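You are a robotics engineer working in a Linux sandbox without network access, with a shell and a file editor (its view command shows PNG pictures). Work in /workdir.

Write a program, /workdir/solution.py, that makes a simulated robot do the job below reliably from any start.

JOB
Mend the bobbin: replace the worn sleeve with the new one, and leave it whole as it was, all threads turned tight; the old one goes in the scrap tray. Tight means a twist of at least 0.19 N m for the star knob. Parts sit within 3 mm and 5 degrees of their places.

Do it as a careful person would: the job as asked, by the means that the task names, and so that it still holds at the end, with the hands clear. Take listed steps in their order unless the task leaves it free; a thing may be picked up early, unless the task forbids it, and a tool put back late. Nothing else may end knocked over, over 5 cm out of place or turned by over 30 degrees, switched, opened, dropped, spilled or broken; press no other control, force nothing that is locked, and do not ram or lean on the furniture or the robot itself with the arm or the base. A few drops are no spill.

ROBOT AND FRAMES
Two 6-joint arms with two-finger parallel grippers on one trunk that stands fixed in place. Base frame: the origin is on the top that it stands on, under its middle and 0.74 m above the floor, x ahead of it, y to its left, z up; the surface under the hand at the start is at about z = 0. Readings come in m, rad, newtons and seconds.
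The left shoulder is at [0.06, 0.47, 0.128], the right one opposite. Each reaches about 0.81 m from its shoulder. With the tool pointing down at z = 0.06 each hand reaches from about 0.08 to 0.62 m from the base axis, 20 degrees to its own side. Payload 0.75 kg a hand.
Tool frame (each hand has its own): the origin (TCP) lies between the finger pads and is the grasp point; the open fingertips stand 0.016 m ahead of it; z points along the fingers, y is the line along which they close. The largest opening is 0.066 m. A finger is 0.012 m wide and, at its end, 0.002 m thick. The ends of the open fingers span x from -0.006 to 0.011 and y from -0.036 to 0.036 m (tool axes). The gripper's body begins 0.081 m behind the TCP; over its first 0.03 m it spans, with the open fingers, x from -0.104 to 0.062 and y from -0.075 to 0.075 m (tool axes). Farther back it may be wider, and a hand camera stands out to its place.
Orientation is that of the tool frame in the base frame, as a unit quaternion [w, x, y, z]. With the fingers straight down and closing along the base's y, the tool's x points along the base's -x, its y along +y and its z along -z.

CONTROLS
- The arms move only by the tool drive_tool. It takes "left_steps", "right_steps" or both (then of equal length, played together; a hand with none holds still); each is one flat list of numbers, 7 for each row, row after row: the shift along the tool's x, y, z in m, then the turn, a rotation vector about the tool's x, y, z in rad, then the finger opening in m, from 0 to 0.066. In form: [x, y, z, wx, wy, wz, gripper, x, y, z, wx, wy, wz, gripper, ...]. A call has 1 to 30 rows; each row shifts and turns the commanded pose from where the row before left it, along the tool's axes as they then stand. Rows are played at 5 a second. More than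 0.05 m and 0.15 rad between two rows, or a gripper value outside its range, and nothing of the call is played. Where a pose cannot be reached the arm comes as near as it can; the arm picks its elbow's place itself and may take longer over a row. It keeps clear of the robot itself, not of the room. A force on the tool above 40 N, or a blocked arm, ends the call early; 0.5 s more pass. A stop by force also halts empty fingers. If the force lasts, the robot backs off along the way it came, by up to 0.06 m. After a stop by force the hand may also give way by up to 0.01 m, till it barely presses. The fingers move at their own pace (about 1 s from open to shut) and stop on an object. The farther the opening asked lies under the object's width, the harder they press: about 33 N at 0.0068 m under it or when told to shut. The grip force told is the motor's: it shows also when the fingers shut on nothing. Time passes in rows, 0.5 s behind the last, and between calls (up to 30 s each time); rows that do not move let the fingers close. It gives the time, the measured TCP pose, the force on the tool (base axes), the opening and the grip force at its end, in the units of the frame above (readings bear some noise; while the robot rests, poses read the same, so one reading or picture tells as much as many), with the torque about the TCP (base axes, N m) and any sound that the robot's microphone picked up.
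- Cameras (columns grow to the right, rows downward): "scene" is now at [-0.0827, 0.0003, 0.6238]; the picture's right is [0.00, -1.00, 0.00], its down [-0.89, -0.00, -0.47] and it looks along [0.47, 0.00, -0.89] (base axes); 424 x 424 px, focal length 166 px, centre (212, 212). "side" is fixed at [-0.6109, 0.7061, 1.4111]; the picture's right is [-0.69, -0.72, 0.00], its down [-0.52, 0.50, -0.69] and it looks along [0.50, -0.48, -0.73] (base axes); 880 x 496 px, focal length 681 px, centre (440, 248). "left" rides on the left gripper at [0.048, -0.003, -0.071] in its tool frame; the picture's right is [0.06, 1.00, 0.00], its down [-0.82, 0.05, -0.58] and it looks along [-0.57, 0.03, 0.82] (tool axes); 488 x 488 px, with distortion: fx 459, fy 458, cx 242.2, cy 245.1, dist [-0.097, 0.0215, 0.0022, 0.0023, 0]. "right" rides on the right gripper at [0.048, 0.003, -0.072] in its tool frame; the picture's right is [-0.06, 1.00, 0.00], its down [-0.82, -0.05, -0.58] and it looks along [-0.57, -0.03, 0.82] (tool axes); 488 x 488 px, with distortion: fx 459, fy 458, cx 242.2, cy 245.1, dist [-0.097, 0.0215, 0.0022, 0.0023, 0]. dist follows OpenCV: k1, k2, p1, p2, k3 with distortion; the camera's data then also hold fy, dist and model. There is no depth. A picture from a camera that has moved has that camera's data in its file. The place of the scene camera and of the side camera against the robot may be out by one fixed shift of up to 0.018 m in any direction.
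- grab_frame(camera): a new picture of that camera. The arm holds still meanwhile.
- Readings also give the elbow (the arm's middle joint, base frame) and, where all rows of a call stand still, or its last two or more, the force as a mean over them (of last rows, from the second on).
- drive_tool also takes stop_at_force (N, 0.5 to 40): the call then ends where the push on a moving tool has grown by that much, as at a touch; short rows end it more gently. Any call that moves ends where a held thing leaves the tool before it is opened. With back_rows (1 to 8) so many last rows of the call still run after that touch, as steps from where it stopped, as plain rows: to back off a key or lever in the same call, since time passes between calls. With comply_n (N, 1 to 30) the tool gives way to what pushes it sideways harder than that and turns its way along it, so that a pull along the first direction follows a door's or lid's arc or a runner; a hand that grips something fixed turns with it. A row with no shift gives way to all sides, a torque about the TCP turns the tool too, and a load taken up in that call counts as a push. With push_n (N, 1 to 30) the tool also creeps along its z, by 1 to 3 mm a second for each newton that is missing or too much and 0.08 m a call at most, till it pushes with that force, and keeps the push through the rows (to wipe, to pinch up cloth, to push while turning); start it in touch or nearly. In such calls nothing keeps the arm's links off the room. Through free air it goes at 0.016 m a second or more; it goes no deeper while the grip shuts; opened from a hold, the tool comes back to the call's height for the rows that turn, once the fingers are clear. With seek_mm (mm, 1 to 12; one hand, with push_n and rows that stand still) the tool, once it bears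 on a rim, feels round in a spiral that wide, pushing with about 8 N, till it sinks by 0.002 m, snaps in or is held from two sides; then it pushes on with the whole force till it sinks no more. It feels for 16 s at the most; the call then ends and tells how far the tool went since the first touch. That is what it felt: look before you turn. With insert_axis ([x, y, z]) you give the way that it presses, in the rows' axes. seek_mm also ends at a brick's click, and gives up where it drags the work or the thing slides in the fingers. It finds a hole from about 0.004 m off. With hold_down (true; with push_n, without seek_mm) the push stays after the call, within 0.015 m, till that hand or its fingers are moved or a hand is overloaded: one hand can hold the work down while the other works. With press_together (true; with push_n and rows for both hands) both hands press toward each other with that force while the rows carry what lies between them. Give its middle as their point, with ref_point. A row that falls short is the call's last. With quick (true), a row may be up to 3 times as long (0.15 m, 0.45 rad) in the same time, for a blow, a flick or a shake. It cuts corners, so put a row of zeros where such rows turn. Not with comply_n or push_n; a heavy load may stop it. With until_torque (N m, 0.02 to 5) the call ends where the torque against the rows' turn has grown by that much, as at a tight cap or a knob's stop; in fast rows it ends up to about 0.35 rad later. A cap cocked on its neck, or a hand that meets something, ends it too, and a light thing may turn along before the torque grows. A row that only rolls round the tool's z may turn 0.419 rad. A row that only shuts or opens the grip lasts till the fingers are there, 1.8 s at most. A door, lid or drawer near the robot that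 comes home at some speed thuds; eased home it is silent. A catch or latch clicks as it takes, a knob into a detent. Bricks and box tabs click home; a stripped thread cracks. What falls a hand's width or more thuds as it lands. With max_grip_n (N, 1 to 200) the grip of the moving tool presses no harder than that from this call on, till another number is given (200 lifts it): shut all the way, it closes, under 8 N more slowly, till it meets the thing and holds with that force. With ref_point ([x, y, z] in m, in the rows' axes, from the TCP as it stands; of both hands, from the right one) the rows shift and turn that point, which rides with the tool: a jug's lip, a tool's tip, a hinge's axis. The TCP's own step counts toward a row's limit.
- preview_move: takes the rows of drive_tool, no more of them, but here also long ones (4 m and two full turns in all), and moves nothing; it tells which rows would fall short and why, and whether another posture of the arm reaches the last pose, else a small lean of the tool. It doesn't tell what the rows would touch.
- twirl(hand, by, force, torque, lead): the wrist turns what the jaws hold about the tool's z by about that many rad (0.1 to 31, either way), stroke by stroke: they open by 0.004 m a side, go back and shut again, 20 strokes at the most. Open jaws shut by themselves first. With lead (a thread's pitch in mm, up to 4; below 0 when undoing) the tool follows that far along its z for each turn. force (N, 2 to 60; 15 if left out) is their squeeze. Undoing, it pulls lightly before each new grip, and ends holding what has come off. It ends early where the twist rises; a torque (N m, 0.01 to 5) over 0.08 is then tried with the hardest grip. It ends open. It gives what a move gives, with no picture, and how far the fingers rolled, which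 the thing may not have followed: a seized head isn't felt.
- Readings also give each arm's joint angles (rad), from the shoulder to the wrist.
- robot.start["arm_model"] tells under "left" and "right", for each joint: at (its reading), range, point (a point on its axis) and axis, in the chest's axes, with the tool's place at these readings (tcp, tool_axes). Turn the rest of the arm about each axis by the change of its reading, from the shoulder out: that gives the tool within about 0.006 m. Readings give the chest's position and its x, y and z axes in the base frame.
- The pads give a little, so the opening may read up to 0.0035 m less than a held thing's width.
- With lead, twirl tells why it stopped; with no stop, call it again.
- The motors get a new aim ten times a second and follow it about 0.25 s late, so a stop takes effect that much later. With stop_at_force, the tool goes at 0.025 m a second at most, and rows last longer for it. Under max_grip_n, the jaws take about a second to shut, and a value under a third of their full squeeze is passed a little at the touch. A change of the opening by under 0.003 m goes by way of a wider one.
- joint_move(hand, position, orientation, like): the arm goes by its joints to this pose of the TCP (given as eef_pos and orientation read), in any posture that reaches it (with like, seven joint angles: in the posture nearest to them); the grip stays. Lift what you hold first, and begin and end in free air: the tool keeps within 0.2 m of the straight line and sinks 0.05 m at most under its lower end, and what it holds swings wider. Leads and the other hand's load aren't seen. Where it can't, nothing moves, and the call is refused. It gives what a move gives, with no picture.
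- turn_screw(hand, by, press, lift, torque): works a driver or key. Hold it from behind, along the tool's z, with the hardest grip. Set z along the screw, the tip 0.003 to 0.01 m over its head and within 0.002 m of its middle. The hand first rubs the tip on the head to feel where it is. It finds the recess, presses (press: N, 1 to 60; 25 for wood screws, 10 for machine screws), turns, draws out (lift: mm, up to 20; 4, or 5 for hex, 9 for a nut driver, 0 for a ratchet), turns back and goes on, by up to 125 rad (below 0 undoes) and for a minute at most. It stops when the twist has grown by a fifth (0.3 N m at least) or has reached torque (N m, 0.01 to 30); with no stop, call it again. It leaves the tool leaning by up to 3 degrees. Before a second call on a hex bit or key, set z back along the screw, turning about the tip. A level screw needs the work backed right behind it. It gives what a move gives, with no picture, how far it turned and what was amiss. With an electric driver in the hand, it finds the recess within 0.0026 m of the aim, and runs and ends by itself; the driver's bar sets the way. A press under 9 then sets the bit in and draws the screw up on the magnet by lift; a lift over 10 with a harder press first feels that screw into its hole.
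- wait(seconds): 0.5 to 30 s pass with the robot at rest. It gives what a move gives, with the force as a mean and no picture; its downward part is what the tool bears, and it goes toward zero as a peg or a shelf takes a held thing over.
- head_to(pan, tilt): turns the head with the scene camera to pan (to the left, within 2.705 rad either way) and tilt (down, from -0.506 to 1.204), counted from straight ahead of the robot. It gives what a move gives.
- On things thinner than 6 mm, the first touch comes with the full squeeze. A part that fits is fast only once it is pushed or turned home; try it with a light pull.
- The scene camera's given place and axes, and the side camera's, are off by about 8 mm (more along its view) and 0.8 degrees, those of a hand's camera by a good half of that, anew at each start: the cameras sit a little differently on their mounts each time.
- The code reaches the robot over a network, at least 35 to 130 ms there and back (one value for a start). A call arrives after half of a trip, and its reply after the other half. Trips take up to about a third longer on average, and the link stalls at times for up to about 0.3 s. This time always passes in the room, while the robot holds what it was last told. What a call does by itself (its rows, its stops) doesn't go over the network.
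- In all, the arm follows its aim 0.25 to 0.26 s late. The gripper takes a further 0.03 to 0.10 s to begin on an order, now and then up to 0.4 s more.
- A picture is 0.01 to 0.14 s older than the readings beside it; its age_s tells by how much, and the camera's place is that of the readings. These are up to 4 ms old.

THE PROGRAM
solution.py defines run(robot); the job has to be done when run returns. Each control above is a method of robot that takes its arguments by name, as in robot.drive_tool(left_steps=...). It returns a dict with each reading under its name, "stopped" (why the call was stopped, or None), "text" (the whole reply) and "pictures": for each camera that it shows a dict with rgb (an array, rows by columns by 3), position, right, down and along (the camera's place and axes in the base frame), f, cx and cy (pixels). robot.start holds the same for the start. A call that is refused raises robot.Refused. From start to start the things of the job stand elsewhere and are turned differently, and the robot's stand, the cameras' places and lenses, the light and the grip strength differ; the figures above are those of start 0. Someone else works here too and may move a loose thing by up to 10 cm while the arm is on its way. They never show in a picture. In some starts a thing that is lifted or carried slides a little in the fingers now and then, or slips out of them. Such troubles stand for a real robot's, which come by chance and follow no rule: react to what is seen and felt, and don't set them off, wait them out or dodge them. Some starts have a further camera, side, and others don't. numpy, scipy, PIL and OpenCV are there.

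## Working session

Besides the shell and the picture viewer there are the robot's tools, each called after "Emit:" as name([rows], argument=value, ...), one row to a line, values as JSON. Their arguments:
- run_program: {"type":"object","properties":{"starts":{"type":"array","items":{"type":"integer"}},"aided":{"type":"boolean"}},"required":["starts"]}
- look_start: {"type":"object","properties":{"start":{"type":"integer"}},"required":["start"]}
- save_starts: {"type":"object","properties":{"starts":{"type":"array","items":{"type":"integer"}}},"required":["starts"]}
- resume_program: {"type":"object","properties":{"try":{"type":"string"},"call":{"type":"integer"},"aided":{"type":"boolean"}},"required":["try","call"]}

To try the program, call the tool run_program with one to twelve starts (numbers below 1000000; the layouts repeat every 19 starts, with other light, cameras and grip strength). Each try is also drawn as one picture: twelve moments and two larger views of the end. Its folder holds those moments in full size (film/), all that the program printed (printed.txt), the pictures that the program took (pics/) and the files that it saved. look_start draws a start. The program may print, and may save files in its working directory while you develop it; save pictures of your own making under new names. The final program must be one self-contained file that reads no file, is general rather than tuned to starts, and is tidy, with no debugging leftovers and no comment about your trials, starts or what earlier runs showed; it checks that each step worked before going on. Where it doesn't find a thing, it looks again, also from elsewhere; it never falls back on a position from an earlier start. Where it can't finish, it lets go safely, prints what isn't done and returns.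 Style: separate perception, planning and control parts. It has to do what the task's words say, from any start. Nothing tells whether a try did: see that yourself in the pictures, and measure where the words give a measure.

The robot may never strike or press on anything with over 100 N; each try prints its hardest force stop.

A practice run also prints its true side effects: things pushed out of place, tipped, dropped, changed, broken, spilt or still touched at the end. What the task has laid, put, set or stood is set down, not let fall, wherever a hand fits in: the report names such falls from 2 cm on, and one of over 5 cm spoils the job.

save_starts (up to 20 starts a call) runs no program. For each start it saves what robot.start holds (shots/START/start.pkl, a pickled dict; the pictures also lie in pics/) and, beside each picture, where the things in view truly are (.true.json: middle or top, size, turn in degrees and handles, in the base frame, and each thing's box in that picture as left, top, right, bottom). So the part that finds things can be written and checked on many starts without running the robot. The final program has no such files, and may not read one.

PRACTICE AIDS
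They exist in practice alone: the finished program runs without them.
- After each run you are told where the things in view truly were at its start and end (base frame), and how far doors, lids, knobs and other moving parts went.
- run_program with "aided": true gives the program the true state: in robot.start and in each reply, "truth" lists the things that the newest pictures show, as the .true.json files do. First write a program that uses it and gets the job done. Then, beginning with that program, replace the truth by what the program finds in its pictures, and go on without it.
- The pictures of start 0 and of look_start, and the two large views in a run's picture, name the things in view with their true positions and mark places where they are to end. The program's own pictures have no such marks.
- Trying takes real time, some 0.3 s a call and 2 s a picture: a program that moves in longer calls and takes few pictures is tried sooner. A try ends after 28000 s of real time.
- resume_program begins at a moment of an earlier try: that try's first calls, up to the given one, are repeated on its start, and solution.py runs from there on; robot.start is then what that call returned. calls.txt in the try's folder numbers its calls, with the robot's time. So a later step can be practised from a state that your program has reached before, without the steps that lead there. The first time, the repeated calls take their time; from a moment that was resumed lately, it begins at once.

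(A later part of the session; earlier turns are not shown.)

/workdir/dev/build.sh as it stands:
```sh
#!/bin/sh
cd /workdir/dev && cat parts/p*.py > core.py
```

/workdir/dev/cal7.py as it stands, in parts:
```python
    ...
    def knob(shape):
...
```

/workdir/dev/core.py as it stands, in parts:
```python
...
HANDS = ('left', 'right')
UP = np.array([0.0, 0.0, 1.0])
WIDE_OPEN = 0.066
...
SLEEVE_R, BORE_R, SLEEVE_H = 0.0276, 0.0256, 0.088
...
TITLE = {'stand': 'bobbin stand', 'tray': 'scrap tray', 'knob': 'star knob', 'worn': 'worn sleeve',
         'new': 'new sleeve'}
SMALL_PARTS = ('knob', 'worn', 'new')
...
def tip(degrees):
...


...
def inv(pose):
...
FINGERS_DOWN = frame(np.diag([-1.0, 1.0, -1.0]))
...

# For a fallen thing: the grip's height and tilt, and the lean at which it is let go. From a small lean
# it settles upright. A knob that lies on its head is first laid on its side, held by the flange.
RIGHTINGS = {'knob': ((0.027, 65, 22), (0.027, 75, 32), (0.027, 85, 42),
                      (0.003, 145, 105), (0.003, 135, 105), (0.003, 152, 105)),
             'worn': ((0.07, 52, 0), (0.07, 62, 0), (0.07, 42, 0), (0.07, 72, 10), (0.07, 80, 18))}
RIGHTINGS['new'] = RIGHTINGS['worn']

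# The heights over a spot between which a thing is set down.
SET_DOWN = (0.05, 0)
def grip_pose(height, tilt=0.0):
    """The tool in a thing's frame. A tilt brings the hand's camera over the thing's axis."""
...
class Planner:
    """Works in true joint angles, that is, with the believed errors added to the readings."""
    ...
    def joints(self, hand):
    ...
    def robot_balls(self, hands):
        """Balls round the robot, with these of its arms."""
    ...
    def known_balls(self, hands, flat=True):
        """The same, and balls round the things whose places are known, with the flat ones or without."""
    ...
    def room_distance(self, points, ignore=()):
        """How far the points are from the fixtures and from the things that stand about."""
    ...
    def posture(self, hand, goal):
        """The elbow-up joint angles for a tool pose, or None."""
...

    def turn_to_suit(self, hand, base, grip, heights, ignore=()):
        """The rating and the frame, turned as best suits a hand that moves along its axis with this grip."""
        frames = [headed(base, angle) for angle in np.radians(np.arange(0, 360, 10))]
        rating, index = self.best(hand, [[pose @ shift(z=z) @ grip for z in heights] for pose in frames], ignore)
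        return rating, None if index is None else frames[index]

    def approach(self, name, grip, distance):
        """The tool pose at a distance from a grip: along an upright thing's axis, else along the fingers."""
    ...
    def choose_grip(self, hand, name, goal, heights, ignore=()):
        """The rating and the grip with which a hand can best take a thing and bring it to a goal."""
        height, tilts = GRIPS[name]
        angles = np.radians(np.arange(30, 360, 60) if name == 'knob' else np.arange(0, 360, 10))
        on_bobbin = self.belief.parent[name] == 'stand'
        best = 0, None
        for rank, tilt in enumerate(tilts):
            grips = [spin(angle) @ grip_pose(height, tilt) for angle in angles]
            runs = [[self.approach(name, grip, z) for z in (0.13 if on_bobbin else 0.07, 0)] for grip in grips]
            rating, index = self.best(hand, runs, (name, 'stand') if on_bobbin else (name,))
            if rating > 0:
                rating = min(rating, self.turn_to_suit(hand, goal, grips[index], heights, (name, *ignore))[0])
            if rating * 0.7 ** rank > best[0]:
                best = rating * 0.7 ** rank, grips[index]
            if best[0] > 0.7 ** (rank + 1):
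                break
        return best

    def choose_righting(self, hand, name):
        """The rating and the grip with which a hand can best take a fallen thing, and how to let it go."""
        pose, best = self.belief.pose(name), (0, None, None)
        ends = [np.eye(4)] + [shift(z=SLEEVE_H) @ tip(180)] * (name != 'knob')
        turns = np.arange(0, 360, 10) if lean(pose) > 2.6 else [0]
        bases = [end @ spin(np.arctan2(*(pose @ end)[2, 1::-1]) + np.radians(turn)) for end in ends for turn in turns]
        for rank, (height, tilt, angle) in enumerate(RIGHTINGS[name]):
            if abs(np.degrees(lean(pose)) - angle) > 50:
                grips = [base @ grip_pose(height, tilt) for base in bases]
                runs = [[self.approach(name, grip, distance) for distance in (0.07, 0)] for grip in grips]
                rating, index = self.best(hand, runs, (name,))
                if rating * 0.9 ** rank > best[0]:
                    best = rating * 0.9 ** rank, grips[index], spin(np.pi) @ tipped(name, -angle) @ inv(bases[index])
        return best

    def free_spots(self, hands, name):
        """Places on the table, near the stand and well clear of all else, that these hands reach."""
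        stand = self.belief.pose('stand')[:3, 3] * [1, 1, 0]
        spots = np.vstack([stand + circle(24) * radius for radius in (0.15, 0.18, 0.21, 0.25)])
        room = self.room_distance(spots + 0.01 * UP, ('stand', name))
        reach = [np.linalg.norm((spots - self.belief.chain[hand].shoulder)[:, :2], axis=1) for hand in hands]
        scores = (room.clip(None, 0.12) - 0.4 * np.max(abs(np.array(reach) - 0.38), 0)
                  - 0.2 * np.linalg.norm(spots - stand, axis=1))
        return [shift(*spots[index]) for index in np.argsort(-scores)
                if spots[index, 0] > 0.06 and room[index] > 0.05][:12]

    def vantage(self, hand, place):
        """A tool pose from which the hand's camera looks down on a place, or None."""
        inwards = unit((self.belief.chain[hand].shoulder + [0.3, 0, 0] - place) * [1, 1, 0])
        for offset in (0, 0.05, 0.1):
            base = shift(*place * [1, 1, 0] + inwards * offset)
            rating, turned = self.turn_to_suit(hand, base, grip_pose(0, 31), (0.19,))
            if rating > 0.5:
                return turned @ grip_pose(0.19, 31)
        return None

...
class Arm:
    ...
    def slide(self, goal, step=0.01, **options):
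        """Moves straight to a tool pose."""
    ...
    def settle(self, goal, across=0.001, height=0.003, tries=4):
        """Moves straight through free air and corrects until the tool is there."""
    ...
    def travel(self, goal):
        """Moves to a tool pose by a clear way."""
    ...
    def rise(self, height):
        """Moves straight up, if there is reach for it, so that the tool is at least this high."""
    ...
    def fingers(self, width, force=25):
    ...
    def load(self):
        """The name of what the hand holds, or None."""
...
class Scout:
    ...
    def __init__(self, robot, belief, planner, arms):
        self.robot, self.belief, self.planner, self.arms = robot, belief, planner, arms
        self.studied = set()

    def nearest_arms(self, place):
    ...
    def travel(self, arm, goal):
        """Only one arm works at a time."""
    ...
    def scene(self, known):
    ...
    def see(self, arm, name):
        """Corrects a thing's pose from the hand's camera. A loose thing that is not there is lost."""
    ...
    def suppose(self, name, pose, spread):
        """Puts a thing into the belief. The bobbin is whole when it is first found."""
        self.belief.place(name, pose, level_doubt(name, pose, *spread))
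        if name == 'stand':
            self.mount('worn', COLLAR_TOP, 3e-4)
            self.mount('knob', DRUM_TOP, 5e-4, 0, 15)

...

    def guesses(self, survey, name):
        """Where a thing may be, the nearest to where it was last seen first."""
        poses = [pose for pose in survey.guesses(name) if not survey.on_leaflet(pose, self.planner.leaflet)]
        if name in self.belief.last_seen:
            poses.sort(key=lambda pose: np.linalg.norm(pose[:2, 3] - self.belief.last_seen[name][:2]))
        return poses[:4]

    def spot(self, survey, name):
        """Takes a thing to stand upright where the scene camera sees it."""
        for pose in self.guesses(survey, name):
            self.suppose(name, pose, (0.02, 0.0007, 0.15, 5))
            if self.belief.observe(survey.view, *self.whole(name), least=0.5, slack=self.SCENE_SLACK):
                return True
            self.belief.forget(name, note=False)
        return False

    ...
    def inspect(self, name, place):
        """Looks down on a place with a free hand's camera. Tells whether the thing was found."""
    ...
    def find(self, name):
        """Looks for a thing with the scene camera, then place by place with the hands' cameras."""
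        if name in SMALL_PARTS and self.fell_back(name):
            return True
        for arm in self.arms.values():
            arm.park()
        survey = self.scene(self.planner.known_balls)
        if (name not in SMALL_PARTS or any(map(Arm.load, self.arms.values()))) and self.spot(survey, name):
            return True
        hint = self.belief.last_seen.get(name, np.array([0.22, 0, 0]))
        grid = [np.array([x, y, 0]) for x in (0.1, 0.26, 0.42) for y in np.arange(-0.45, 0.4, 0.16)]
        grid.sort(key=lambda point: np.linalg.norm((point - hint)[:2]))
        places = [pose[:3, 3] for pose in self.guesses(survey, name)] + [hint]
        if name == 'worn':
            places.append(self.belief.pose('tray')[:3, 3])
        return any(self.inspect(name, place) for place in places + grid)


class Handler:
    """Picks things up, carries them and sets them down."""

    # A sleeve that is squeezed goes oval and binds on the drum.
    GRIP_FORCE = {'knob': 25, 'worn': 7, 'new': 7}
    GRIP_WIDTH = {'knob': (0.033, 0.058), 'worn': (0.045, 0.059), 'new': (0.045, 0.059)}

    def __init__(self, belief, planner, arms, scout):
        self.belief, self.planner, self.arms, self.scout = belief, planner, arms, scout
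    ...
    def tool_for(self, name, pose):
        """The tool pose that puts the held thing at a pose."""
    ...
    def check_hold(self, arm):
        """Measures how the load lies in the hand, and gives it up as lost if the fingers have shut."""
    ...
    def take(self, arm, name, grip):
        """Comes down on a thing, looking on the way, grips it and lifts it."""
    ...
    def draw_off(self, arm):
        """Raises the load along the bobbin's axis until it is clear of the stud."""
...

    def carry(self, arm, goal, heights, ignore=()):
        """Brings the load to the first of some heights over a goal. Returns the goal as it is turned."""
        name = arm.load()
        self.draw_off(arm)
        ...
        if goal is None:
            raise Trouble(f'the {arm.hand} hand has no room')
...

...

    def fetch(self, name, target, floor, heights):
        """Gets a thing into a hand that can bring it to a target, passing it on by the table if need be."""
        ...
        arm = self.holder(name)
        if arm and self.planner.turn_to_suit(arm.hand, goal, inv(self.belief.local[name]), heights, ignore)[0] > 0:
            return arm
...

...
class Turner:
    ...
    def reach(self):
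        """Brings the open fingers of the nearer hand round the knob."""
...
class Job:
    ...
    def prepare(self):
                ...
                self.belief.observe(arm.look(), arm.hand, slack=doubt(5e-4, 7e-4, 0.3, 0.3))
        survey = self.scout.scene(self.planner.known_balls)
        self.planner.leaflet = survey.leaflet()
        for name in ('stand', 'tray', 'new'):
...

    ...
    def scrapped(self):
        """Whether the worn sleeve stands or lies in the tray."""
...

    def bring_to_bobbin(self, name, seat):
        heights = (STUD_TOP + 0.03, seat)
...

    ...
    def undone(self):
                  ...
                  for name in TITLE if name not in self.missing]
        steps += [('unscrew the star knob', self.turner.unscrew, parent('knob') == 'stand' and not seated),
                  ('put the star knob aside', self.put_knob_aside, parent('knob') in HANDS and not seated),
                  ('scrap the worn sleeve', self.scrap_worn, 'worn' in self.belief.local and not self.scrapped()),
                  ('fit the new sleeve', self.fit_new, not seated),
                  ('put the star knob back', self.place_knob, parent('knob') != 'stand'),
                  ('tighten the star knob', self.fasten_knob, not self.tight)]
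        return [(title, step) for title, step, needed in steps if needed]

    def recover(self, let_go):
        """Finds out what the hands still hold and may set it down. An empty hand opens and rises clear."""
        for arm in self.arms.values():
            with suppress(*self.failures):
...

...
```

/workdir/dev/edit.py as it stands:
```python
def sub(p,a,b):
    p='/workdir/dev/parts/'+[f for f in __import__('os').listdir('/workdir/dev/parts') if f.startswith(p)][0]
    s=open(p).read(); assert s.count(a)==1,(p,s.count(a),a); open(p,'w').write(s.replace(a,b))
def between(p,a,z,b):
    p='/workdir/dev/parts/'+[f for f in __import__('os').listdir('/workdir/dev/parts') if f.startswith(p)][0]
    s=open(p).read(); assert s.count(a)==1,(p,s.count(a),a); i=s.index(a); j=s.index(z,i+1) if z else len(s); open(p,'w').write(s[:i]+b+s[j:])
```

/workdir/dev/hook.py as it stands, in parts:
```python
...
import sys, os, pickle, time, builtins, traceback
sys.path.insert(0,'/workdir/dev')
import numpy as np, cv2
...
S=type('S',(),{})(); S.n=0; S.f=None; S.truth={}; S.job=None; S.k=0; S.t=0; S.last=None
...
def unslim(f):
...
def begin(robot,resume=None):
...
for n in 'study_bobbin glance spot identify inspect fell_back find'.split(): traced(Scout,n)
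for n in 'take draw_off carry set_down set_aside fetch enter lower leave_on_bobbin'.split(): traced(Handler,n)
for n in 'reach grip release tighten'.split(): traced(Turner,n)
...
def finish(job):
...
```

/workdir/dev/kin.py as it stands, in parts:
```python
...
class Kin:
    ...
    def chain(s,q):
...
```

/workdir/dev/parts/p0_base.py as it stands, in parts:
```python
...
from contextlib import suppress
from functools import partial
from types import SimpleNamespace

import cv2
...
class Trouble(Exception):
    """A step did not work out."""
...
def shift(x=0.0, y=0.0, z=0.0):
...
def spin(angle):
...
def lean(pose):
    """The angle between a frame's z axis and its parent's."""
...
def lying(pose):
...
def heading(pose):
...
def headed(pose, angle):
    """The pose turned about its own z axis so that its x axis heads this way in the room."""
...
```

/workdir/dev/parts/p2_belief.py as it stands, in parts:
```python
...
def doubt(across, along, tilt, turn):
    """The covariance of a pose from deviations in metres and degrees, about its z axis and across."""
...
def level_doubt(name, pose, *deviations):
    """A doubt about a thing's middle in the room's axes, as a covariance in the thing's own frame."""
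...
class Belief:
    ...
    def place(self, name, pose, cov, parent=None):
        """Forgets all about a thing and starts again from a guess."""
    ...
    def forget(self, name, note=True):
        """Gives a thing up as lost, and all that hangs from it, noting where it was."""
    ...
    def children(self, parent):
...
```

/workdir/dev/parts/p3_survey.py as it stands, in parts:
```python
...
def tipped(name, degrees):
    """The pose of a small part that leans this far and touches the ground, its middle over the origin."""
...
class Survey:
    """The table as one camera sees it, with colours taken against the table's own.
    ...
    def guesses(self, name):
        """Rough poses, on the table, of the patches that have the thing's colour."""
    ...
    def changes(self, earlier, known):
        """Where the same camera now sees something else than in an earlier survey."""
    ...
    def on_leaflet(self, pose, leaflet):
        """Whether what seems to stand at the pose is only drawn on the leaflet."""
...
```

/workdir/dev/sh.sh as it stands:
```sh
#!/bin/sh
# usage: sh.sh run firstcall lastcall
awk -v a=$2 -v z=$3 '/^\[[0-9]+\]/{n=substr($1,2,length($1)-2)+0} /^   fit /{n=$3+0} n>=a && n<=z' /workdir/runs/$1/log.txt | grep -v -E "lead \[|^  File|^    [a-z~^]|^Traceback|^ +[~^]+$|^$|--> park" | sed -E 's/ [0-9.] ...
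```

```bash
cd /workdir/dev; cat > /tmp/e5.py <<'EOF'
import sys; sys.path.insert(0,'/workdir/dev')
from edit import *
sub('p4',"spin(np.pi) @ tipped(name, -angle) @ inv(bases[index])","tipped(name, angle) @ spin(np.pi) @ inv(bases[index])")
sub('p6',"        self.studied = set()\n","        self.studied, self.first_survey = set(), None\n")
sub('p6','''        self.belief.place(name, pose, level_doubt(name, pose, *spread))
''','''        self.belief.place(name, pose, level_doubt(name, pose, *spread) + doubt(0, 0, 0, 15 * lying(pose)))
''')
between('p6','    def guesses(self, survey, name):','    def spot(','''    def guesses(self, survey, name, others=()):
        """Where a thing may be, the nearest to where it was last seen first."""
        poses = [pose for pose in (*others, *survey.guesses(name)) if not survey.on_leaflet(pose, self.planner.leaflet)]
        if name in self.belief.last_seen:
            poses.sort(key=lambda pose: np.linalg.norm(pose[:2, 3] - self.belief.last_seen[name][:2]))
        return poses[:5]

''')
between('p6',"        places = [pose[:3, 3] for pose in self.guesses(survey, name)] + [hint]","class Handler:",'''        changes = survey.changes(self.first_survey, self.planner.known_balls(HANDS, flat=False))
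        places = [pose[:3, 3] for pose in self.guesses(survey, name, changes)]
        return any(self.inspect(name, place) for place in places + [hint] + grid)


''')
sub('p6',"        survey = self.scout.scene(self.planner.known_balls)\n","        survey = self.scout.first_survey = self.scout.scene(self.planner.known_balls)\n")
between('p6','    def carry(self, arm, goal, heights, ignore=()):','    def fetch(','''    def carry(self, arm, goal, heights, ignore=(), rest=np.eye(4)):
        """Brings the load to the first of some heights over a goal. Returns its pose there, as it is turned."""
        name = arm.load()
        self.draw_off(arm)
        _, goal = self.planner.turn_to_suit(arm.hand, goal, self.tool_for(name, rest), heights, ignore)
        if goal is None:
            raise Trouble(f'the {arm.hand} hand has no room')
        self.scout.travel(arm, self.tool_for(name, goal @ shift(z=heights[0]) @ rest))
        return goal @ rest

    def carry_aside(self, arm, hands, rest=np.eye(4)):
        """Brings the load over a free spot on the table that these hands reach."""
        name = arm.load()
        for spot in self.planner.free_spots(hands, name):
            if self.planner.turn_to_suit(arm.hand, spot, self.tool_for(name, rest), SET_DOWN)[0] > 0.3:
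                return self.carry(arm, spot, SET_DOWN, rest=rest)
        raise Trouble(f'there is no room for the {TITLE[name]}')

    def touch_down(self, arm, spot):
        """Lowers the load on to a spot under it until the arm lags."""
        name = arm.load()
        self.check_hold(arm)
        arm.settle(self.tool_for(name, shift(z=0.01) @ spot), 0.002, 0.002)
        self.check_hold(arm)
        for depth in (0.003, 0.007, 0.011):
            arm.slide(self.tool_for(name, shift(z=-depth) @ spot), free=False, pace=0.003)
            self.check_hold(arm)
            if self.belief.pose(name)[2, 3] > spot[2, 3] - depth + 0.0015:
                break

    def set_down(self, arm, spot):
        """Stands the load on a spot under it, lets go and looks at it."""
        name = arm.load()
        self.touch_down(arm, spot)
        pose = self.belief.pose(name)
        self.belief.place(name, shift(*pose[:2, 3], spot[2, 3]) @ spin(heading(pose)), doubt(0.004, 7e-4, 0.3, 5))
        arm.fingers(WIDE_OPEN)
        arm.rise(arm.pose()[2, 3] + 0.06)
        self.scout.see(arm, name)

    def set_aside(self, arm, hands):
        self.set_down(arm, self.carry_aside(arm, hands))

    def stand_up(self, name):
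        """Turns a fallen thing towards upright and lets it settle on the table, to be looked for anew."""
        plans = [(arm, *self.planner.choose_righting(arm.hand, name)) for arm in self.arms.values()]
        arm, _, grip, rest = max(plans, key=lambda plan: plan[1])
        if grip is None:
            raise Trouble(f'no hand gets a hold on the {TITLE[name]}')
        self.take(arm, name, grip)
        self.touch_down(arm, self.carry_aside(arm, [arm.hand], rest))
        self.belief.forget(name)
        arm.fingers(WIDE_OPEN)
        arm.rise(arm.pose()[2, 3] + 0.1)

    def plan_fetch(self, name, goal, heights, ignore):
        """The arm and the grip that best take a thing to a goal, or None."""
        best = 0, None
        for arm in self.scout.nearest_arms(goal[:3, 3] / 2 + self.belief.pose(name)[:3, 3] / 2):
            rating, grip = self.planner.choose_grip(arm.hand, name, goal, heights, ignore)
            if rating > best[0] * 1.2:
                best = rating, (arm, grip)
        return best[1]

''')
sub('p6',"self.planner.turn_to_suit(arm.hand, goal, inv(self.belief.local[name]), heights, ignore)[0] > 0:","self.planner.turn_to_suit(arm.hand, goal, inv(self.belief.local[name]), heights, ignore)[0] > 0:")
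between('p6',"        steps += [('unscrew the star knob'","    def recover(",'''        steps += [('unscrew the star knob', self.turner.unscrew, parent('knob') == 'stand' and not seated),
                  ('put the star knob aside', self.put_knob_aside, parent('knob') in HANDS and not seated)]
        steps += [(f'stand the {TITLE[name]} up', partial(self.handler.stand_up, name), self.fallen(name))
                  for name in SMALL_PARTS]
        steps += [('scrap the worn sleeve', self.scrap_worn, 'worn' in self.belief.local and not self.scrapped()),
                  ('fit the new sleeve', self.fit_new, not seated),
                  ('put the star knob back', self.place_knob, parent('knob') != 'stand'),
                  ('tighten the star knob', self.fasten_knob, not self.tight)]
        return [(title, step) for title, step, needed in steps if needed]

''')
sub('p6','''    def bring_to_bobbin(''','''    def fallen(self, name):
        """Whether a part lies where it has to be picked up again."""
        loose = name in self.belief.children(None) and not (name == 'worn' and self.scrapped())
        return loose and lying(self.belief.pose(name))

    def bring_to_bobbin(''')
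EOF
python3 /tmp/e5.py && ./build.sh && sed -i "s/'take draw_off carry set_down set_aside/'take draw_off carry stand_up touch_down set_down set_aside/" hook.py && cat > t_lie.py <<'EOF'
import pickle,sys,time
from hook import *
import hook
S.f=open('/dev/null','w')
rng=np.random.default_rng(1)
for name,ck,deg in (('new','05_fit_the_new_sleeve',90),('knob','06_put_the_star_knob_back',105),('knob','06_put_the_star_knob_back',180)):
    res=[]
    for k in range(30):
        job,_,_=pickle.load(open(f'../runs/026_start{[23,24,25][k%3]}/ck_{ck}.pkl','rb')); b=job.belief; H=job.handler; P=job.planner
        for h in HANDS: b.joints[h]=job.planner.posture(h,shift(*b.chain[h].shoulder+[0.2,0,0.2])@FINGERS_DOWN)
        st=b.pose('stand')[:3,3]; p0=b.pose(name)[:3,3]
        while True:
            p=(p0+(st-p0)*rng.uniform(0,.6)+rng.normal(size=3)*0.05)*[1,1,0]
            if job.planner.room_distance(p[None]+UP*0.02,(name,))[0]>0.04 and p[0]>0.02: break
        T=shift(*p)@spin(rng.uniform(0,6.3))@tipped(name,deg); b.place(name,T,np.eye(6)*1e-6); txt=''
        for stage in range(2):
            h,rating,grip,rest=max([(h,*P.choose_righting(h,name)) for h in HANDS],key=lambda x:x[1])
            if grip is None: txt+=f'NONE{p[:2].round(2)}'; break
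            txt+=f'{h[0]}{round(np.degrees(np.arccos(-grip[2,2])))}({rating:.1f})'
            for spot in P.free_spots([h],name):
                r,g=P.turn_to_suit(h,spot,rest@grip,SET_DOWN)
                if r>0.3: break
            else: txt+='NOROOM'; break
            if not (name=='knob' and lying(rest)): break
            b.place(name,g@rest,np.eye(6)*1e-6)
        res.append(txt)
    print(name,deg,' '.join(res))
EOF
export OMP_NUM_THREADS=1 OPENBLAS_NUM_THREADS=1; time python3 t_lie.py
```

```text
new 90 r52(1.0) r80(0.4) r138(0.4) r128(0.6) r62(0.7) r62(0.6)NOROOM r52(1.0) r100(0.2) r72(0.2) r80(0.7) r138(0.2) r128(0.5) r52(0.8) r108(0.7) r108(0.7) r128(1.0) r72(0.7) r108(0.3) r118(0.6) r72(0.7) r128(0.7) r52(0.5) r128(0.8) r118(0.9)NOROOM r52(1.0) r100(0.3) r108(0.3) r80(0.2) r100(0.2) NONE[0.09 0.05]
knob 105 r65(0.3) NONE[0.34 0.11] r65(0.3) r85(0.2)NONE[ 0.25 -0.22] l65(0.3) r85(0.2)NONE[ 0.09 -0.14] NONE[ 0.29 -0.18] NONE[0.36 0.07] r65(0.3) r65(0.3) l65(0.3) r65(0.2) r65(0.1) l65(0.3) r85(0.2)NONE[ 0.08 -0.1 ] r65(0.2) l65(0.3) r85(0.1)NONE[ 0.19 -0.16] r85(0.2)NONE[ 0.25 -0.22] l65(0.3) r65(0.3) NONE[ 0.3 -0.1] l75(0.2) r85(0.2)NONE[ 0.1  -0.16] r75(0.2) NONE[0.35 0.17] r65(0.3) r65(0.3) NONE[0.33 0.1 ] NONE[ 0.1  -0.08]
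knob 180 r145(0.7)NONE[ 0.23 -0.22] l145(0.7)l75(0.2) r145(0.7)NONE[ 0.04 -0.15] r145(0.7)NONE[ 0.21 -0.29] l145(0.6)l75(0.2) l135(0.1)l85(0.2) r145(0.7)NONE[ 0.27 -0.24] l145(0.7)l75(0.2) r145(0.7)NONE[ 0.09 -0.14] r145(0.7)NONE[ 0.25 -0.25] l145(0.7)l75(0.2) r145(0.7)r65(0.3) r145(0.7)r75(0.1) l145(0.6)l75(0.2) r135(0.4)NONE[ 0.23 -0.16] r145(0.7)NONE[ 0.24 -0.25] l145(0.7)l75(0.2) r145(0.7)r85(0.1) r145(0.7)NONE[ 0.23 -0.29] l145(0.7)l75(0.2) r145(0.6)r65(0.3) r145(0.4)NONE[ 0.29 -0.15] l145(0.7)l75(0.2) r145(0.7)NONE[ 0.05 -0.11] r145(0.5)NONE[ 0.27 -0.19] l145(0.7)l65(0.3) r145(0.7)NONE[ 0.02 -0.16] r145(0.6)NONE[ 0.28 -0.2 ] l145(0.7)l75(0.2) r145(0.4)NONE[ 0.08 -0.07]
real	1m18.977s
user	1m18.770s
sys	0m0.055s
```

```bash
cd /workdir/dev; cat > /tmp/e6.py <<'EOF'
import sys; sys.path.insert(0,'/workdir/dev')
from edit import *
between('p4',"# For a fallen thing:","# The heights over a spot",'''# For a fallen thing: the grip's height and tilt, and the lean at which it is let go. From a small lean
# it settles upright. Otherwise it is laid on its side with a heading that suits the next grip.
RIGHTINGS = {'knob': ((0.027, 75, 30), (0.027, 65, 20), (0.027, 84, 39),
                      (0.003, 145, 105), (0.003, 135, 105), (0.027, 105, 105)),
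             'worn': ((0.07, 52, 0), (0.07, 62, 0), (0.07, 42, 0), (0.07, 72, 10), (0.05, 90, 90))}
RIGHTINGS['new'] = RIGHTINGS['worn']

''')
sub('p4','''    def turn_to_suit(self, hand, base, grip, heights, ignore=()):
        """The rating and the frame, turned as best suits a hand that moves along its axis with this grip."""
        frames = [headed(base, angle) for angle in np.radians(np.arange(0, 360, 10))]
        rating, index = self.best(hand, [[pose @ shift(z=z) @ grip for z in heights] for pose in frames], ignore)
''','''    def turn_to_suit(self, hand, base, grips, heights, ignore=()):
        """The rating and the frame, turned as best suits a hand that moves along its axis with these grips."""
        frames = [headed(base, angle) for angle in np.radians(np.arange(0, 360, 10))]
        runs = [[pose @ shift(z=z) @ grip for grip in grips for z in heights] for pose in frames]
        rating, index = self.best(hand, runs, ignore)
''')
sub('p4',"self.turn_to_suit(hand, goal, grips[index], heights, (name, *ignore))[0])","self.turn_to_suit(hand, goal, [grips[index]], heights, (name, *ignore))[0])")
sub('p4',"self.turn_to_suit(hand, base, grip_pose(0, 31), (0.19,))","self.turn_to_suit(hand, base, [grip_pose(0, 31)], (0.19,))")
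between('p4','    def choose_righting(','    def free_spots(','''    def choose_righting(self, name):
        """The hand and the grip that best take a fallen thing, and the pose in which to let it go."""
        pose, options = self.belief.pose(name), []
        ends = [np.eye(4)] + [shift(z=SLEEVE_H) @ tip(180)] * (name != 'knob')
        turns = np.radians(np.arange(0, 360, 10) if lean(pose) > 2.6 else [0])
        bases = [end @ spin(np.arctan2(*(pose @ end)[2, 1::-1]) + turn) for end in ends for turn in turns]
        holds = [grip_pose(height, tilt) @ shift(z=-0.004) for height, tilt, _ in RIGHTINGS[name]]
        for hand, (rank, hold) in product(HANDS, enumerate(holds)):
            runs = [[self.approach(name, base @ hold, distance) for distance in (0.07, 0)] for base in bases]
            rating, index = self.best(hand, runs, (name,))
            if rating > 0:
                rest = tipped(name, RIGHTINGS[name][rank][2]) @ spin(np.pi)
                options.append((rating * 0.9 ** rank * (0.1 if lying(rest) else 1), hand, bases[index], hold, rest))
        for _, hand, base, hold, rest in sorted(options, key=lambda option: -option[0]):
            spot = self.choose_spot(hand, [hand], name, [rest @ hold] + [rest @ holds[0]] * int(lying(rest)))
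            if spot is not None:
                return hand, base @ hold, spot @ rest @ inv(base)
        raise Trouble(f'no hand can stand the {TITLE[name]} up')

    def choose_spot(self, hand, hands, name, grips):
        """A free spot that some hands reach, turned to suit one of them with these grips, or None."""
        for spot in self.free_spots(hands, name):
            rating, spot = self.turn_to_suit(hand, spot, grips, SET_DOWN, (name,))
            if rating > 0.3:
                return spot
        return None

''')
sub('p0',"from functools import partial\n","from functools import partial\nfrom itertools import product\n")
between('p6','    def carry(self, arm, goal, heights','    def touch_down(','''    def carry(self, arm, goal, heights, ignore=()):
        """Brings the load to the first of some heights over a goal. Returns the goal as it is turned."""
        name = arm.load()
        self.draw_off(arm)
        _, goal = self.planner.turn_to_suit(arm.hand, goal, [inv(self.belief.local[name])], heights, ignore)
        if goal is None:
            raise Trouble(f'the {arm.hand} hand has no room')
        self.scout.travel(arm, self.tool_for(name, goal @ shift(z=heights[0])))
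        return goal

''')
between('p6','    def set_aside(self, arm, hands):','    def plan_fetch(','''    def set_aside(self, arm, hands):
        """Leaves the load on the table where these hands reach it."""
        name = arm.load()
        spot = self.planner.choose_spot(arm.hand, hands, name, [inv(self.belief.local[name])])
        if spot is None:
            raise Trouble(f'there is no room for the {TITLE[name]}')
        self.set_down(arm, self.carry(arm, spot, SET_DOWN))

    def stand_up(self, name):
        """Turns a fallen thing towards upright and lets it settle on the table, to be looked for anew."""
        hand, grip, spot = self.planner.choose_righting(name)
        arm = self.arms[hand]
        self.take(arm, name, grip)
        arm.travel(self.tool_for(name, shift(z=SET_DOWN[0]) @ spot))
        self.touch_down(arm, spot)
        self.belief.forget(name)
        arm.fingers(WIDE_OPEN)
        arm.rise(arm.pose()[2, 3] + 0.1)

''')
sub('p6',"self.planner.turn_to_suit(arm.hand, goal, inv(self.belief.local[name]), heights, ignore)[0] > 0:","self.planner.turn_to_suit(arm.hand, goal, [inv(self.belief.local[name])], heights, ignore)[0] > 0:")
EOF
python3 /tmp/e6.py && ./build.sh && python3 - <<'EOF'
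s=open('/workdir/dev/t_lie.py').read()
i=s.index("        for stage in range(2):"); j=s.index("        res.append")
s=s[:i]+'''        for stage in range(3):
            try: h,grip,spot=P.choose_righting(name)
            except Trouble: txt+=f'NONE{p[:2].round(2)}'; break
            txt+=f'{h[0]}{round(np.degrees(np.arccos(-grip[2,2])))}'
            if abs(spot[2,2])>0.7: break
            b.place(name,spot,np.eye(6)*1e-6)
'''+s[j:]
open('/workdir/dev/t_lie.py','w').write(s)
EOF
export OMP_NUM_THREADS=1 OPENBLAS_NUM_THREADS=1; time python3 t_lie.py
```

```text
new 90 r52 r72 r138 r128 r62 r62 r52 l90l52 r72 r72 r138 r128 r52 r108 r108 r128 r72 r108 r128 r72 r128 r52 r128 r118 r52 r108 r108 r72 r108 l90l42
knob 105 r75 l145l75 r75 r84 l75 r84 r105r75 l145l75 r75 r75 l75 r84 r75 l75 r84 r75 l75 r75 r84 l75 r75 r135r84 l75 r84 r84 NONE[0.35 0.17] r75 r75 l145l75 NONE[ 0.1  -0.08]
knob 180 r145l75 l145l75 r145r75 r145l75 l145l75 l135l84 r145l75 l145l75 r145r75 r145l75 l145l75 r145r75 r145l75 l145l75 r135r84 r145l75 l145l75 r145r75 r145l75 l145l75 r145r75 r145l75 l145l75 r145r75 r145l75 l145l75 r145r75 r145l75 l145l75 r145r75
real	1m16.770s
user	1m16.464s
sys	0m0.040s
```

Emit:
run_program(starts=[34], aided=true)

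```text
start 34: the program ran to its end; ended at 858 s after 415 calls; force stops 0; side effects: none; picture: runs/032_start34/film.png
truly, at the start (base frame, m): new sleeve middle [0.368, -0.192, 0.044], turned 102.0 degrees; star knob middle [0.215, -0.03, 0.135], turned -90.0 degrees; worn sleeve middle [0.215, -0.03, 0.074], turned -90.0 degrees; drum scrap top [0.215, 0.2, 0.004], turned -87.0 degrees; bobbin stand middle [0.215, -0.03, 0.067], turned -90.0 degrees; scrap tray middle [0.215, 0.2, 0.018], turned -87.0 degrees; leaflet middle [0.555, -0.394, 0.133], turned -89.0 degrees
truly, at the end (base frame, m): new sleeve middle [0.214, -0.03, 0.074], turned 124.0 degrees; star knob middle [0.214, -0.03, 0.135], turned 88.0 degrees; worn sleeve middle [0.217, 0.206, 0.048], turned -130.0 degrees; drum scrap top [0.215, 0.2, 0.004], turned -87.0 degrees; leaflet middle [0.555, -0.394, 0.133], turned -89.0 degrees; scrap tray middle [0.215, 0.2, 0.018], turned -87.0 degrees
  step 01_survey_the_table call 0 t=0
  step 02_unscrew_the_star_knob call 16 t=34.8
  step 03_put_the_star_knob_aside call 86 t=203.5
  step 04_scrap_the_worn_sleeve call 97 t=223.7
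  step 05_fit_the_new_sleeve call 146 t=344.3
[call 150 t=362.9] Could not fit the new sleeve this time: the new sleeve is not where it was
  step 06_find_the_new_sleeve call 155 t=370.2
  step 07_fit_the_new_sleeve call 161 t=389.9
[call 174 t=417.6] Could not fit the new sleeve this time: the right hand was stopped: stopped in row 22 (right hand): the held thing left the tool; the commanded pose is now the measured one
  step 08_find_the_new_sleeve call 179 t=422.4
  step 09_stand_the_new_sleeve_up call 185 t=440.1
  step 10_find_the_new_sleeve call 208 t=490.4
  step 11_fit_the_new_sleeve call 214 t=505.9
  step 12_put_the_star_knob_back call 267 t=589.5
  step 13_tighten_the_star_knob call 307 t=660.4
[call 415 t=857.9] END The bobbin is mended.
```

```bash
cd /workdir; cp -r dev/parts dev/parts_v4; ls runs/031_start34/fit/016*pkl; cat > solution.py <<'EOF'
import sys,glob; sys.path.insert(0,'/workdir/dev')
from fault import *
def run(robot):
    job=begin(robot,'/workdir/runs/031_start34/ck_04_find_the_star_knob.pkl')
    b,v,names,slack=unslim(sorted(glob.glob('/workdir/runs/031_start34/fit/016*pkl'))[0])
    job.scout.first_survey=Survey(v,b.pose('scene eye'),Planner(b).robot_balls(HANDS))
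    finish(job)
EOF
```

```text
runs/031_start34/fit/016_005_stand+knob+worn.pkl
runs/031_start34/fit/016_006_tray.pkl
runs/031_start34/fit/016_007_new.pkl
```

Emit:
resume_program(try="031_start34", call=104, aided=true)

```text
start 34: the program ran to its end; ended at 979 s after 332 calls; force stops 0; side effects: none; picture: runs/033_start34/film.png
truly, at the start (base frame, m): new sleeve middle [0.368, -0.192, 0.044], turned 102.0 degrees; star knob middle [0.215, -0.03, 0.135], turned -90.0 degrees; worn sleeve middle [0.215, -0.03, 0.074], turned -90.0 degrees; drum scrap top [0.215, 0.2, 0.004], turned -87.0 degrees; bobbin stand middle [0.215, -0.03, 0.067], turned -90.0 degrees; scrap tray middle [0.215, 0.2, 0.018], turned -87.0 degrees; leaflet middle [0.555, -0.394, 0.133], turned -89.0 degrees
truly, at the end (base frame, m): new sleeve middle [0.215, -0.03, 0.074], turned -179.0 degrees; star knob middle [0.215, -0.03, 0.135], turned 158.0 degrees; worn sleeve middle [0.216, 0.206, 0.048], turned -121.0 degrees; drum scrap top [0.215, 0.2, 0.004], turned -87.0 degrees; leaflet middle [0.555, -0.394, 0.133], turned -89.0 degrees; scrap tray middle [0.215, 0.2, 0.018], turned -87.0 degrees
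  step 01_find_the_star_knob call 104 t=0
  step 02_stand_the_star_knob_up call 111 t=265.2
  step 03_find_the_star_knob call 134 t=327.5
  step 04_stand_the_star_knob_up call 140 t=347.5
  step 05_find_the_star_knob call 162 t=410.6
  step 06_scrap_the_worn_sleeve call 168 t=431.2
  step 07_fit_the_new_sleeve call 213 t=545.5
  step 08_put_the_star_knob_back call 272 t=652.4
[call 283 t=678.8] Could not put the star knob back this time: the right hand was stopped: stopped in row 6 (right hand): the held thing left the tool; the commanded pose is now the measured one
  step 09_find_the_star_knob call 289 t=688.1
  step 10_put_the_star_knob_back call 296 t=714.3
  step 11_tighten_the_star_knob call 337 t=790.3
[call 436 t=979.2] END The bobbin is mended.
```

```bash
cd /workdir; dev/sh.sh 033_start34 104 168 190 | grep -E "identify|inspect|knob:|NOT|!!!|find|take|touch" | cut -c1-170 | head -60; f=runs/033_start34/fit; python3 - <<'EOF'
import glob,subprocess
fs=sorted(glob.glob('/workdir/runs/033_start34/fit/1[1-6]*knob.jpg')); last={}
for f in fs: last[f.split('/')[-1][:3]]=f
fs=list(last.values()); print(len(fs))
subprocess.run(['python3','dev/mont.py','pics/m.png','6','0.45']+fs[:24])
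EOF
```

```text
--> inspect knob 
--> identify knob [ 0.05 -0.089 0. ]
 knob: [ 0.0504 -0.0897 0.0172] tilt 179.58 yaw -180 | true [0.047, -0.088, 0.016] tilt 180 yaw -36.0
<-- identify = True
<-- inspect = True
<-- find = True
=== end 01_find_the_star_knob cpu 5.6
--> take right knob [-0.001 -0.002 -0. ]
 knob: [ 0.0499 -0.0884 0.0171] tilt 179.63 yaw 173 | true [0.047, -0.088, 0.016] tilt 180 yaw -36.0
 knob: [ 0.0483 -0.0888 0.0169] tilt 179.51 yaw 174 | true [0.047, -0.088, 0.016] tilt 180 yaw -36.0
 knob: [ 0.0481 -0.0881 0.0179] tilt 179.81 yaw 174 | true [0.047, -0.088, 0.016] tilt 180 yaw -36.0
 knob: [ 0.0474 -0.0879 0.0175] tilt 179.76 yaw 174 | in right: [-1.3 0. 0.8] ax [0.585 0.003 0.811] | true [0.046, -0.088, 0.016] tilt 180 yaw -35.0
 knob: [ 0.0461 -0.0881 0.0444] tilt 179.34 yaw 175 | in right: [-1.3 -0. 0.7] ax [0.584 0.001 0.812] | true [0.044, -0.088, 0.043] tilt 179 yaw -35.0
--> touch_down right [ 0.171 -0.167 0.026]
 knob: [ 0.18 -0.1743 0.0725] tilt 105.75 yaw -153 | in right: [-1.3 -0. 0.9] ax [0.586 0. 0.811] | true [0.178, -0.172, 0.072] tilt 106 yaw 2.0
 knob: [ 0.1802 -0.1796 0.0311] tilt 105.28 yaw -152 | in right: [-1.3 -0. 0.8] ax [0.585 0. 0.811] | true [0.179, -0.178, 0.031] tilt 106 yaw 4.0
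 knob: [ 0.1803 -0.1789 0.0236] tilt 102.19 yaw -149 | in right: [-1.4 0. 0.7] ax [0.62 0.002 0.785] | true [0.179, -0.177, 0.024] tilt 102 yaw 10.0
=== checkpoint 03_find_the_star_knob at call 134 t=327.5
--> find knob
--> inspect knob 
--> identify knob [ 0.186 -0.183 0. ]
 knob: [ 0.184 -0.1783 0.0195] tilt 105.41 yaw 132 | true [0.183, -0.175, 0.023] tilt 105 yaw 14.0
<-- identify = True
<-- inspect = True
<-- find = True
=== end 03_find_the_star_knob cpu 5.3
--> take right knob [-0.004 -0. 0.028]
 knob: [ 0.1839 -0.1786 0.0207] tilt 105.12 yaw 129 | true [0.183, -0.175, 0.023] tilt 105 yaw 14.0
 knob: [ 0.1838 -0.1787 0.0208] tilt 105.17 yaw 129 | true [0.183, -0.175, 0.023] tilt 105 yaw 14.0
 knob: [ 0.1833 -0.1782 0.0211] tilt 105.34 yaw 130 | true [0.183, -0.175, 0.023] tilt 105 yaw 14.0
 knob: [ 0.1835 -0.1782 0.0212] tilt 105.24 yaw 130 | in right: [-25.8 0.1 8.8] ax [ 0.967 0.005 -0.256] | true [0.183, -0.175, 0.023] tilt 105 yaw 14.0
 knob: [ 0.1827 -0.1777 0.0504] tilt 106.43 yaw 132 | in right: [-25.5 0.2 7.6] ax [ 0.972 0.002 -0.237] | true [0.182, -0.174, 0.051] tilt 105 yaw 15.0
--> touch_down right [ 0.106 -0.144 0.014]
 knob: [ 0.11 -0.1406 0.0753] tilt 29.71 yaw 29 | in right: [-25.6 0.1 8.6] ax [ 0.967 0.003 -0.255] | true [0.109, -0.139, 0.076] tilt 30 yaw 176.0
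 knob: [ 0.1121 -0.1407 0.0368] tilt 30.09 yaw 29 | in right: [-25.7 0.1 8.6] ax [ 0.967 0.003 -0.256] | true [0.111, -0.139, 0.037] tilt 30 yaw 175.0
 knob: [ 0.1131 -0.1385 0.0263] tilt 29.63 yaw 29 | in right: [-25.7 0.1 8.6] ax [ 0.967 0.003 -0.255] | true [0.112, -0.137, 0.027] tilt 30 yaw 176.0
=== checkpoint 05_find_the_star_knob at call 162 t=410.6
--> find knob
--> inspect knob 
--> identify knob [ 0.117 -0.136 0. ]
 knob: [ 0.1203 -0.1358 0.0126] tilt 0.51 yaw 30 | true [0.119, -0.132, 0.016] tilt 0 yaw -180.0
<-- identify = True
<-- inspect = True
<-- find = True
=== end 05_find_the_star_knob cpu 5.0
19
```

View /workdir/pics/m.png

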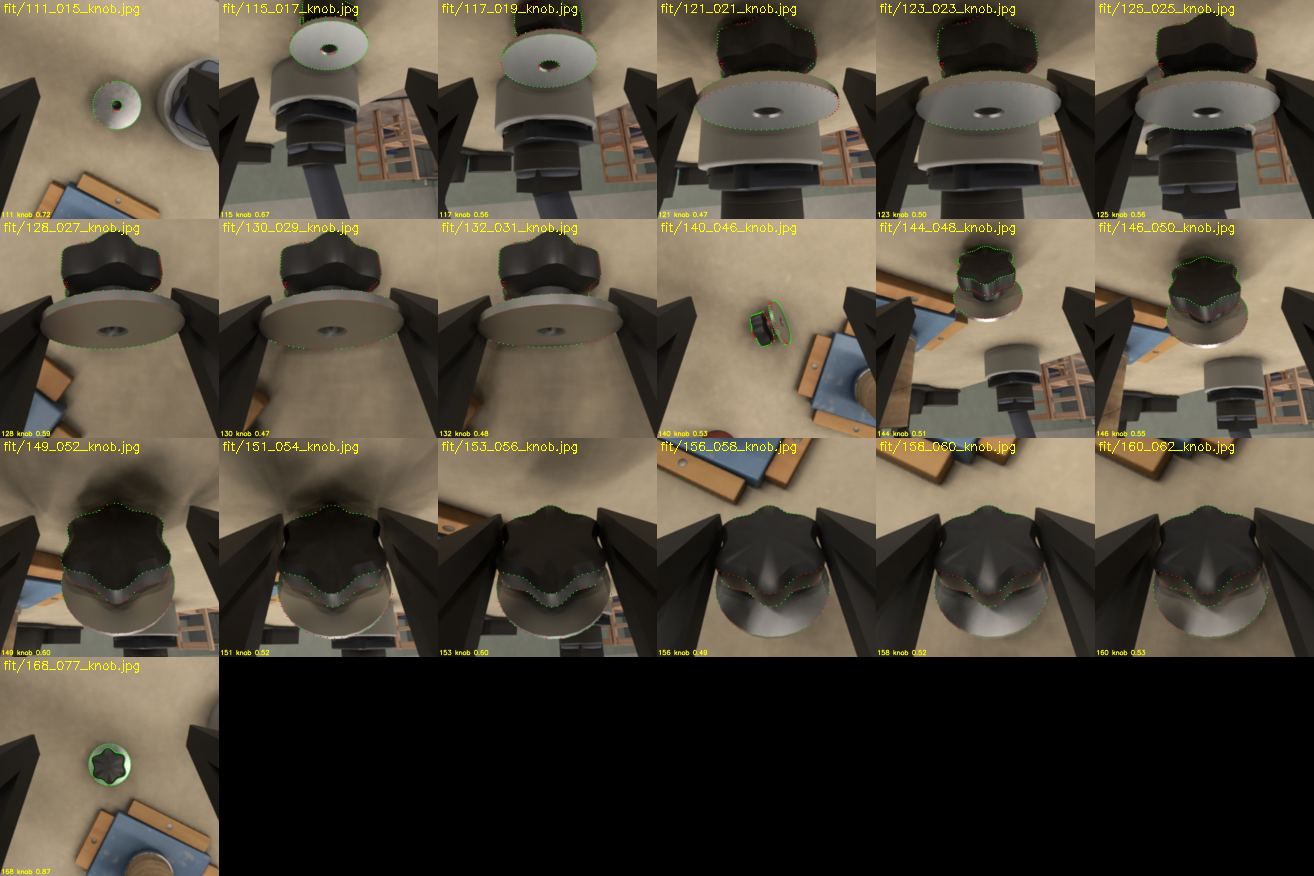

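```bash
cd /workdir; ls; ls dev dev/parts; cat dev/build.sh; wc -l dev/parts/*.py; ls runs | tail -20
```

```text
dev
pics
runs
shots
solution.py
start0
dev:
FG.json
G.json
__pycache__
build.sh
cal1.pkl
cal1.py
cal2.py
cal3.py
cal4.py
cal5.py
cal6.py
cal7.py
col.py
core.py
core_v1.py
edit.py
ex.py
fault.py
geo0.py
hook.py
kin.py
mont.py
parts
parts_v1
parts_v2
parts_v3
parts_v4
pl.py
rel.sh
sag.py
sh.sh
sup.py
t1.py
t2.py
t3.py
t4.py
t5.py
t_cap.py
t_col.py
t_fit.py
t_k.py
t_lie.py
t_m.py
t_s3.py
t_survey.py
t_tan.py
t_z.py
tw.py
vis.py
wrap.py

dev/parts:
p0_base.py
p1_vision.py
p2_belief.py
p3_survey.py
p4_plan.py
p5_control.py
p6_job.py
#!/bin/sh
cd /workdir/dev && cat parts/p*.py > core.py
  179 dev/parts/p0_base.py
  358 dev/parts/p1_vision.py
  167 dev/parts/p2_belief.py
  141 dev/parts/p3_survey.py
  285 dev/parts/p4_plan.py
  168 dev/parts/p5_control.py
  631 dev/parts/p6_job.py
 1929 total
026_start26
026_start27
027_start23
028_start23
029_start23
030_start23
031_start28
031_start29
031_start30
031_start31
031_start32
031_start33
031_start34
031_start35
031_start36
031_start37
031_start38
031_start39
032_start34
033_start34
```

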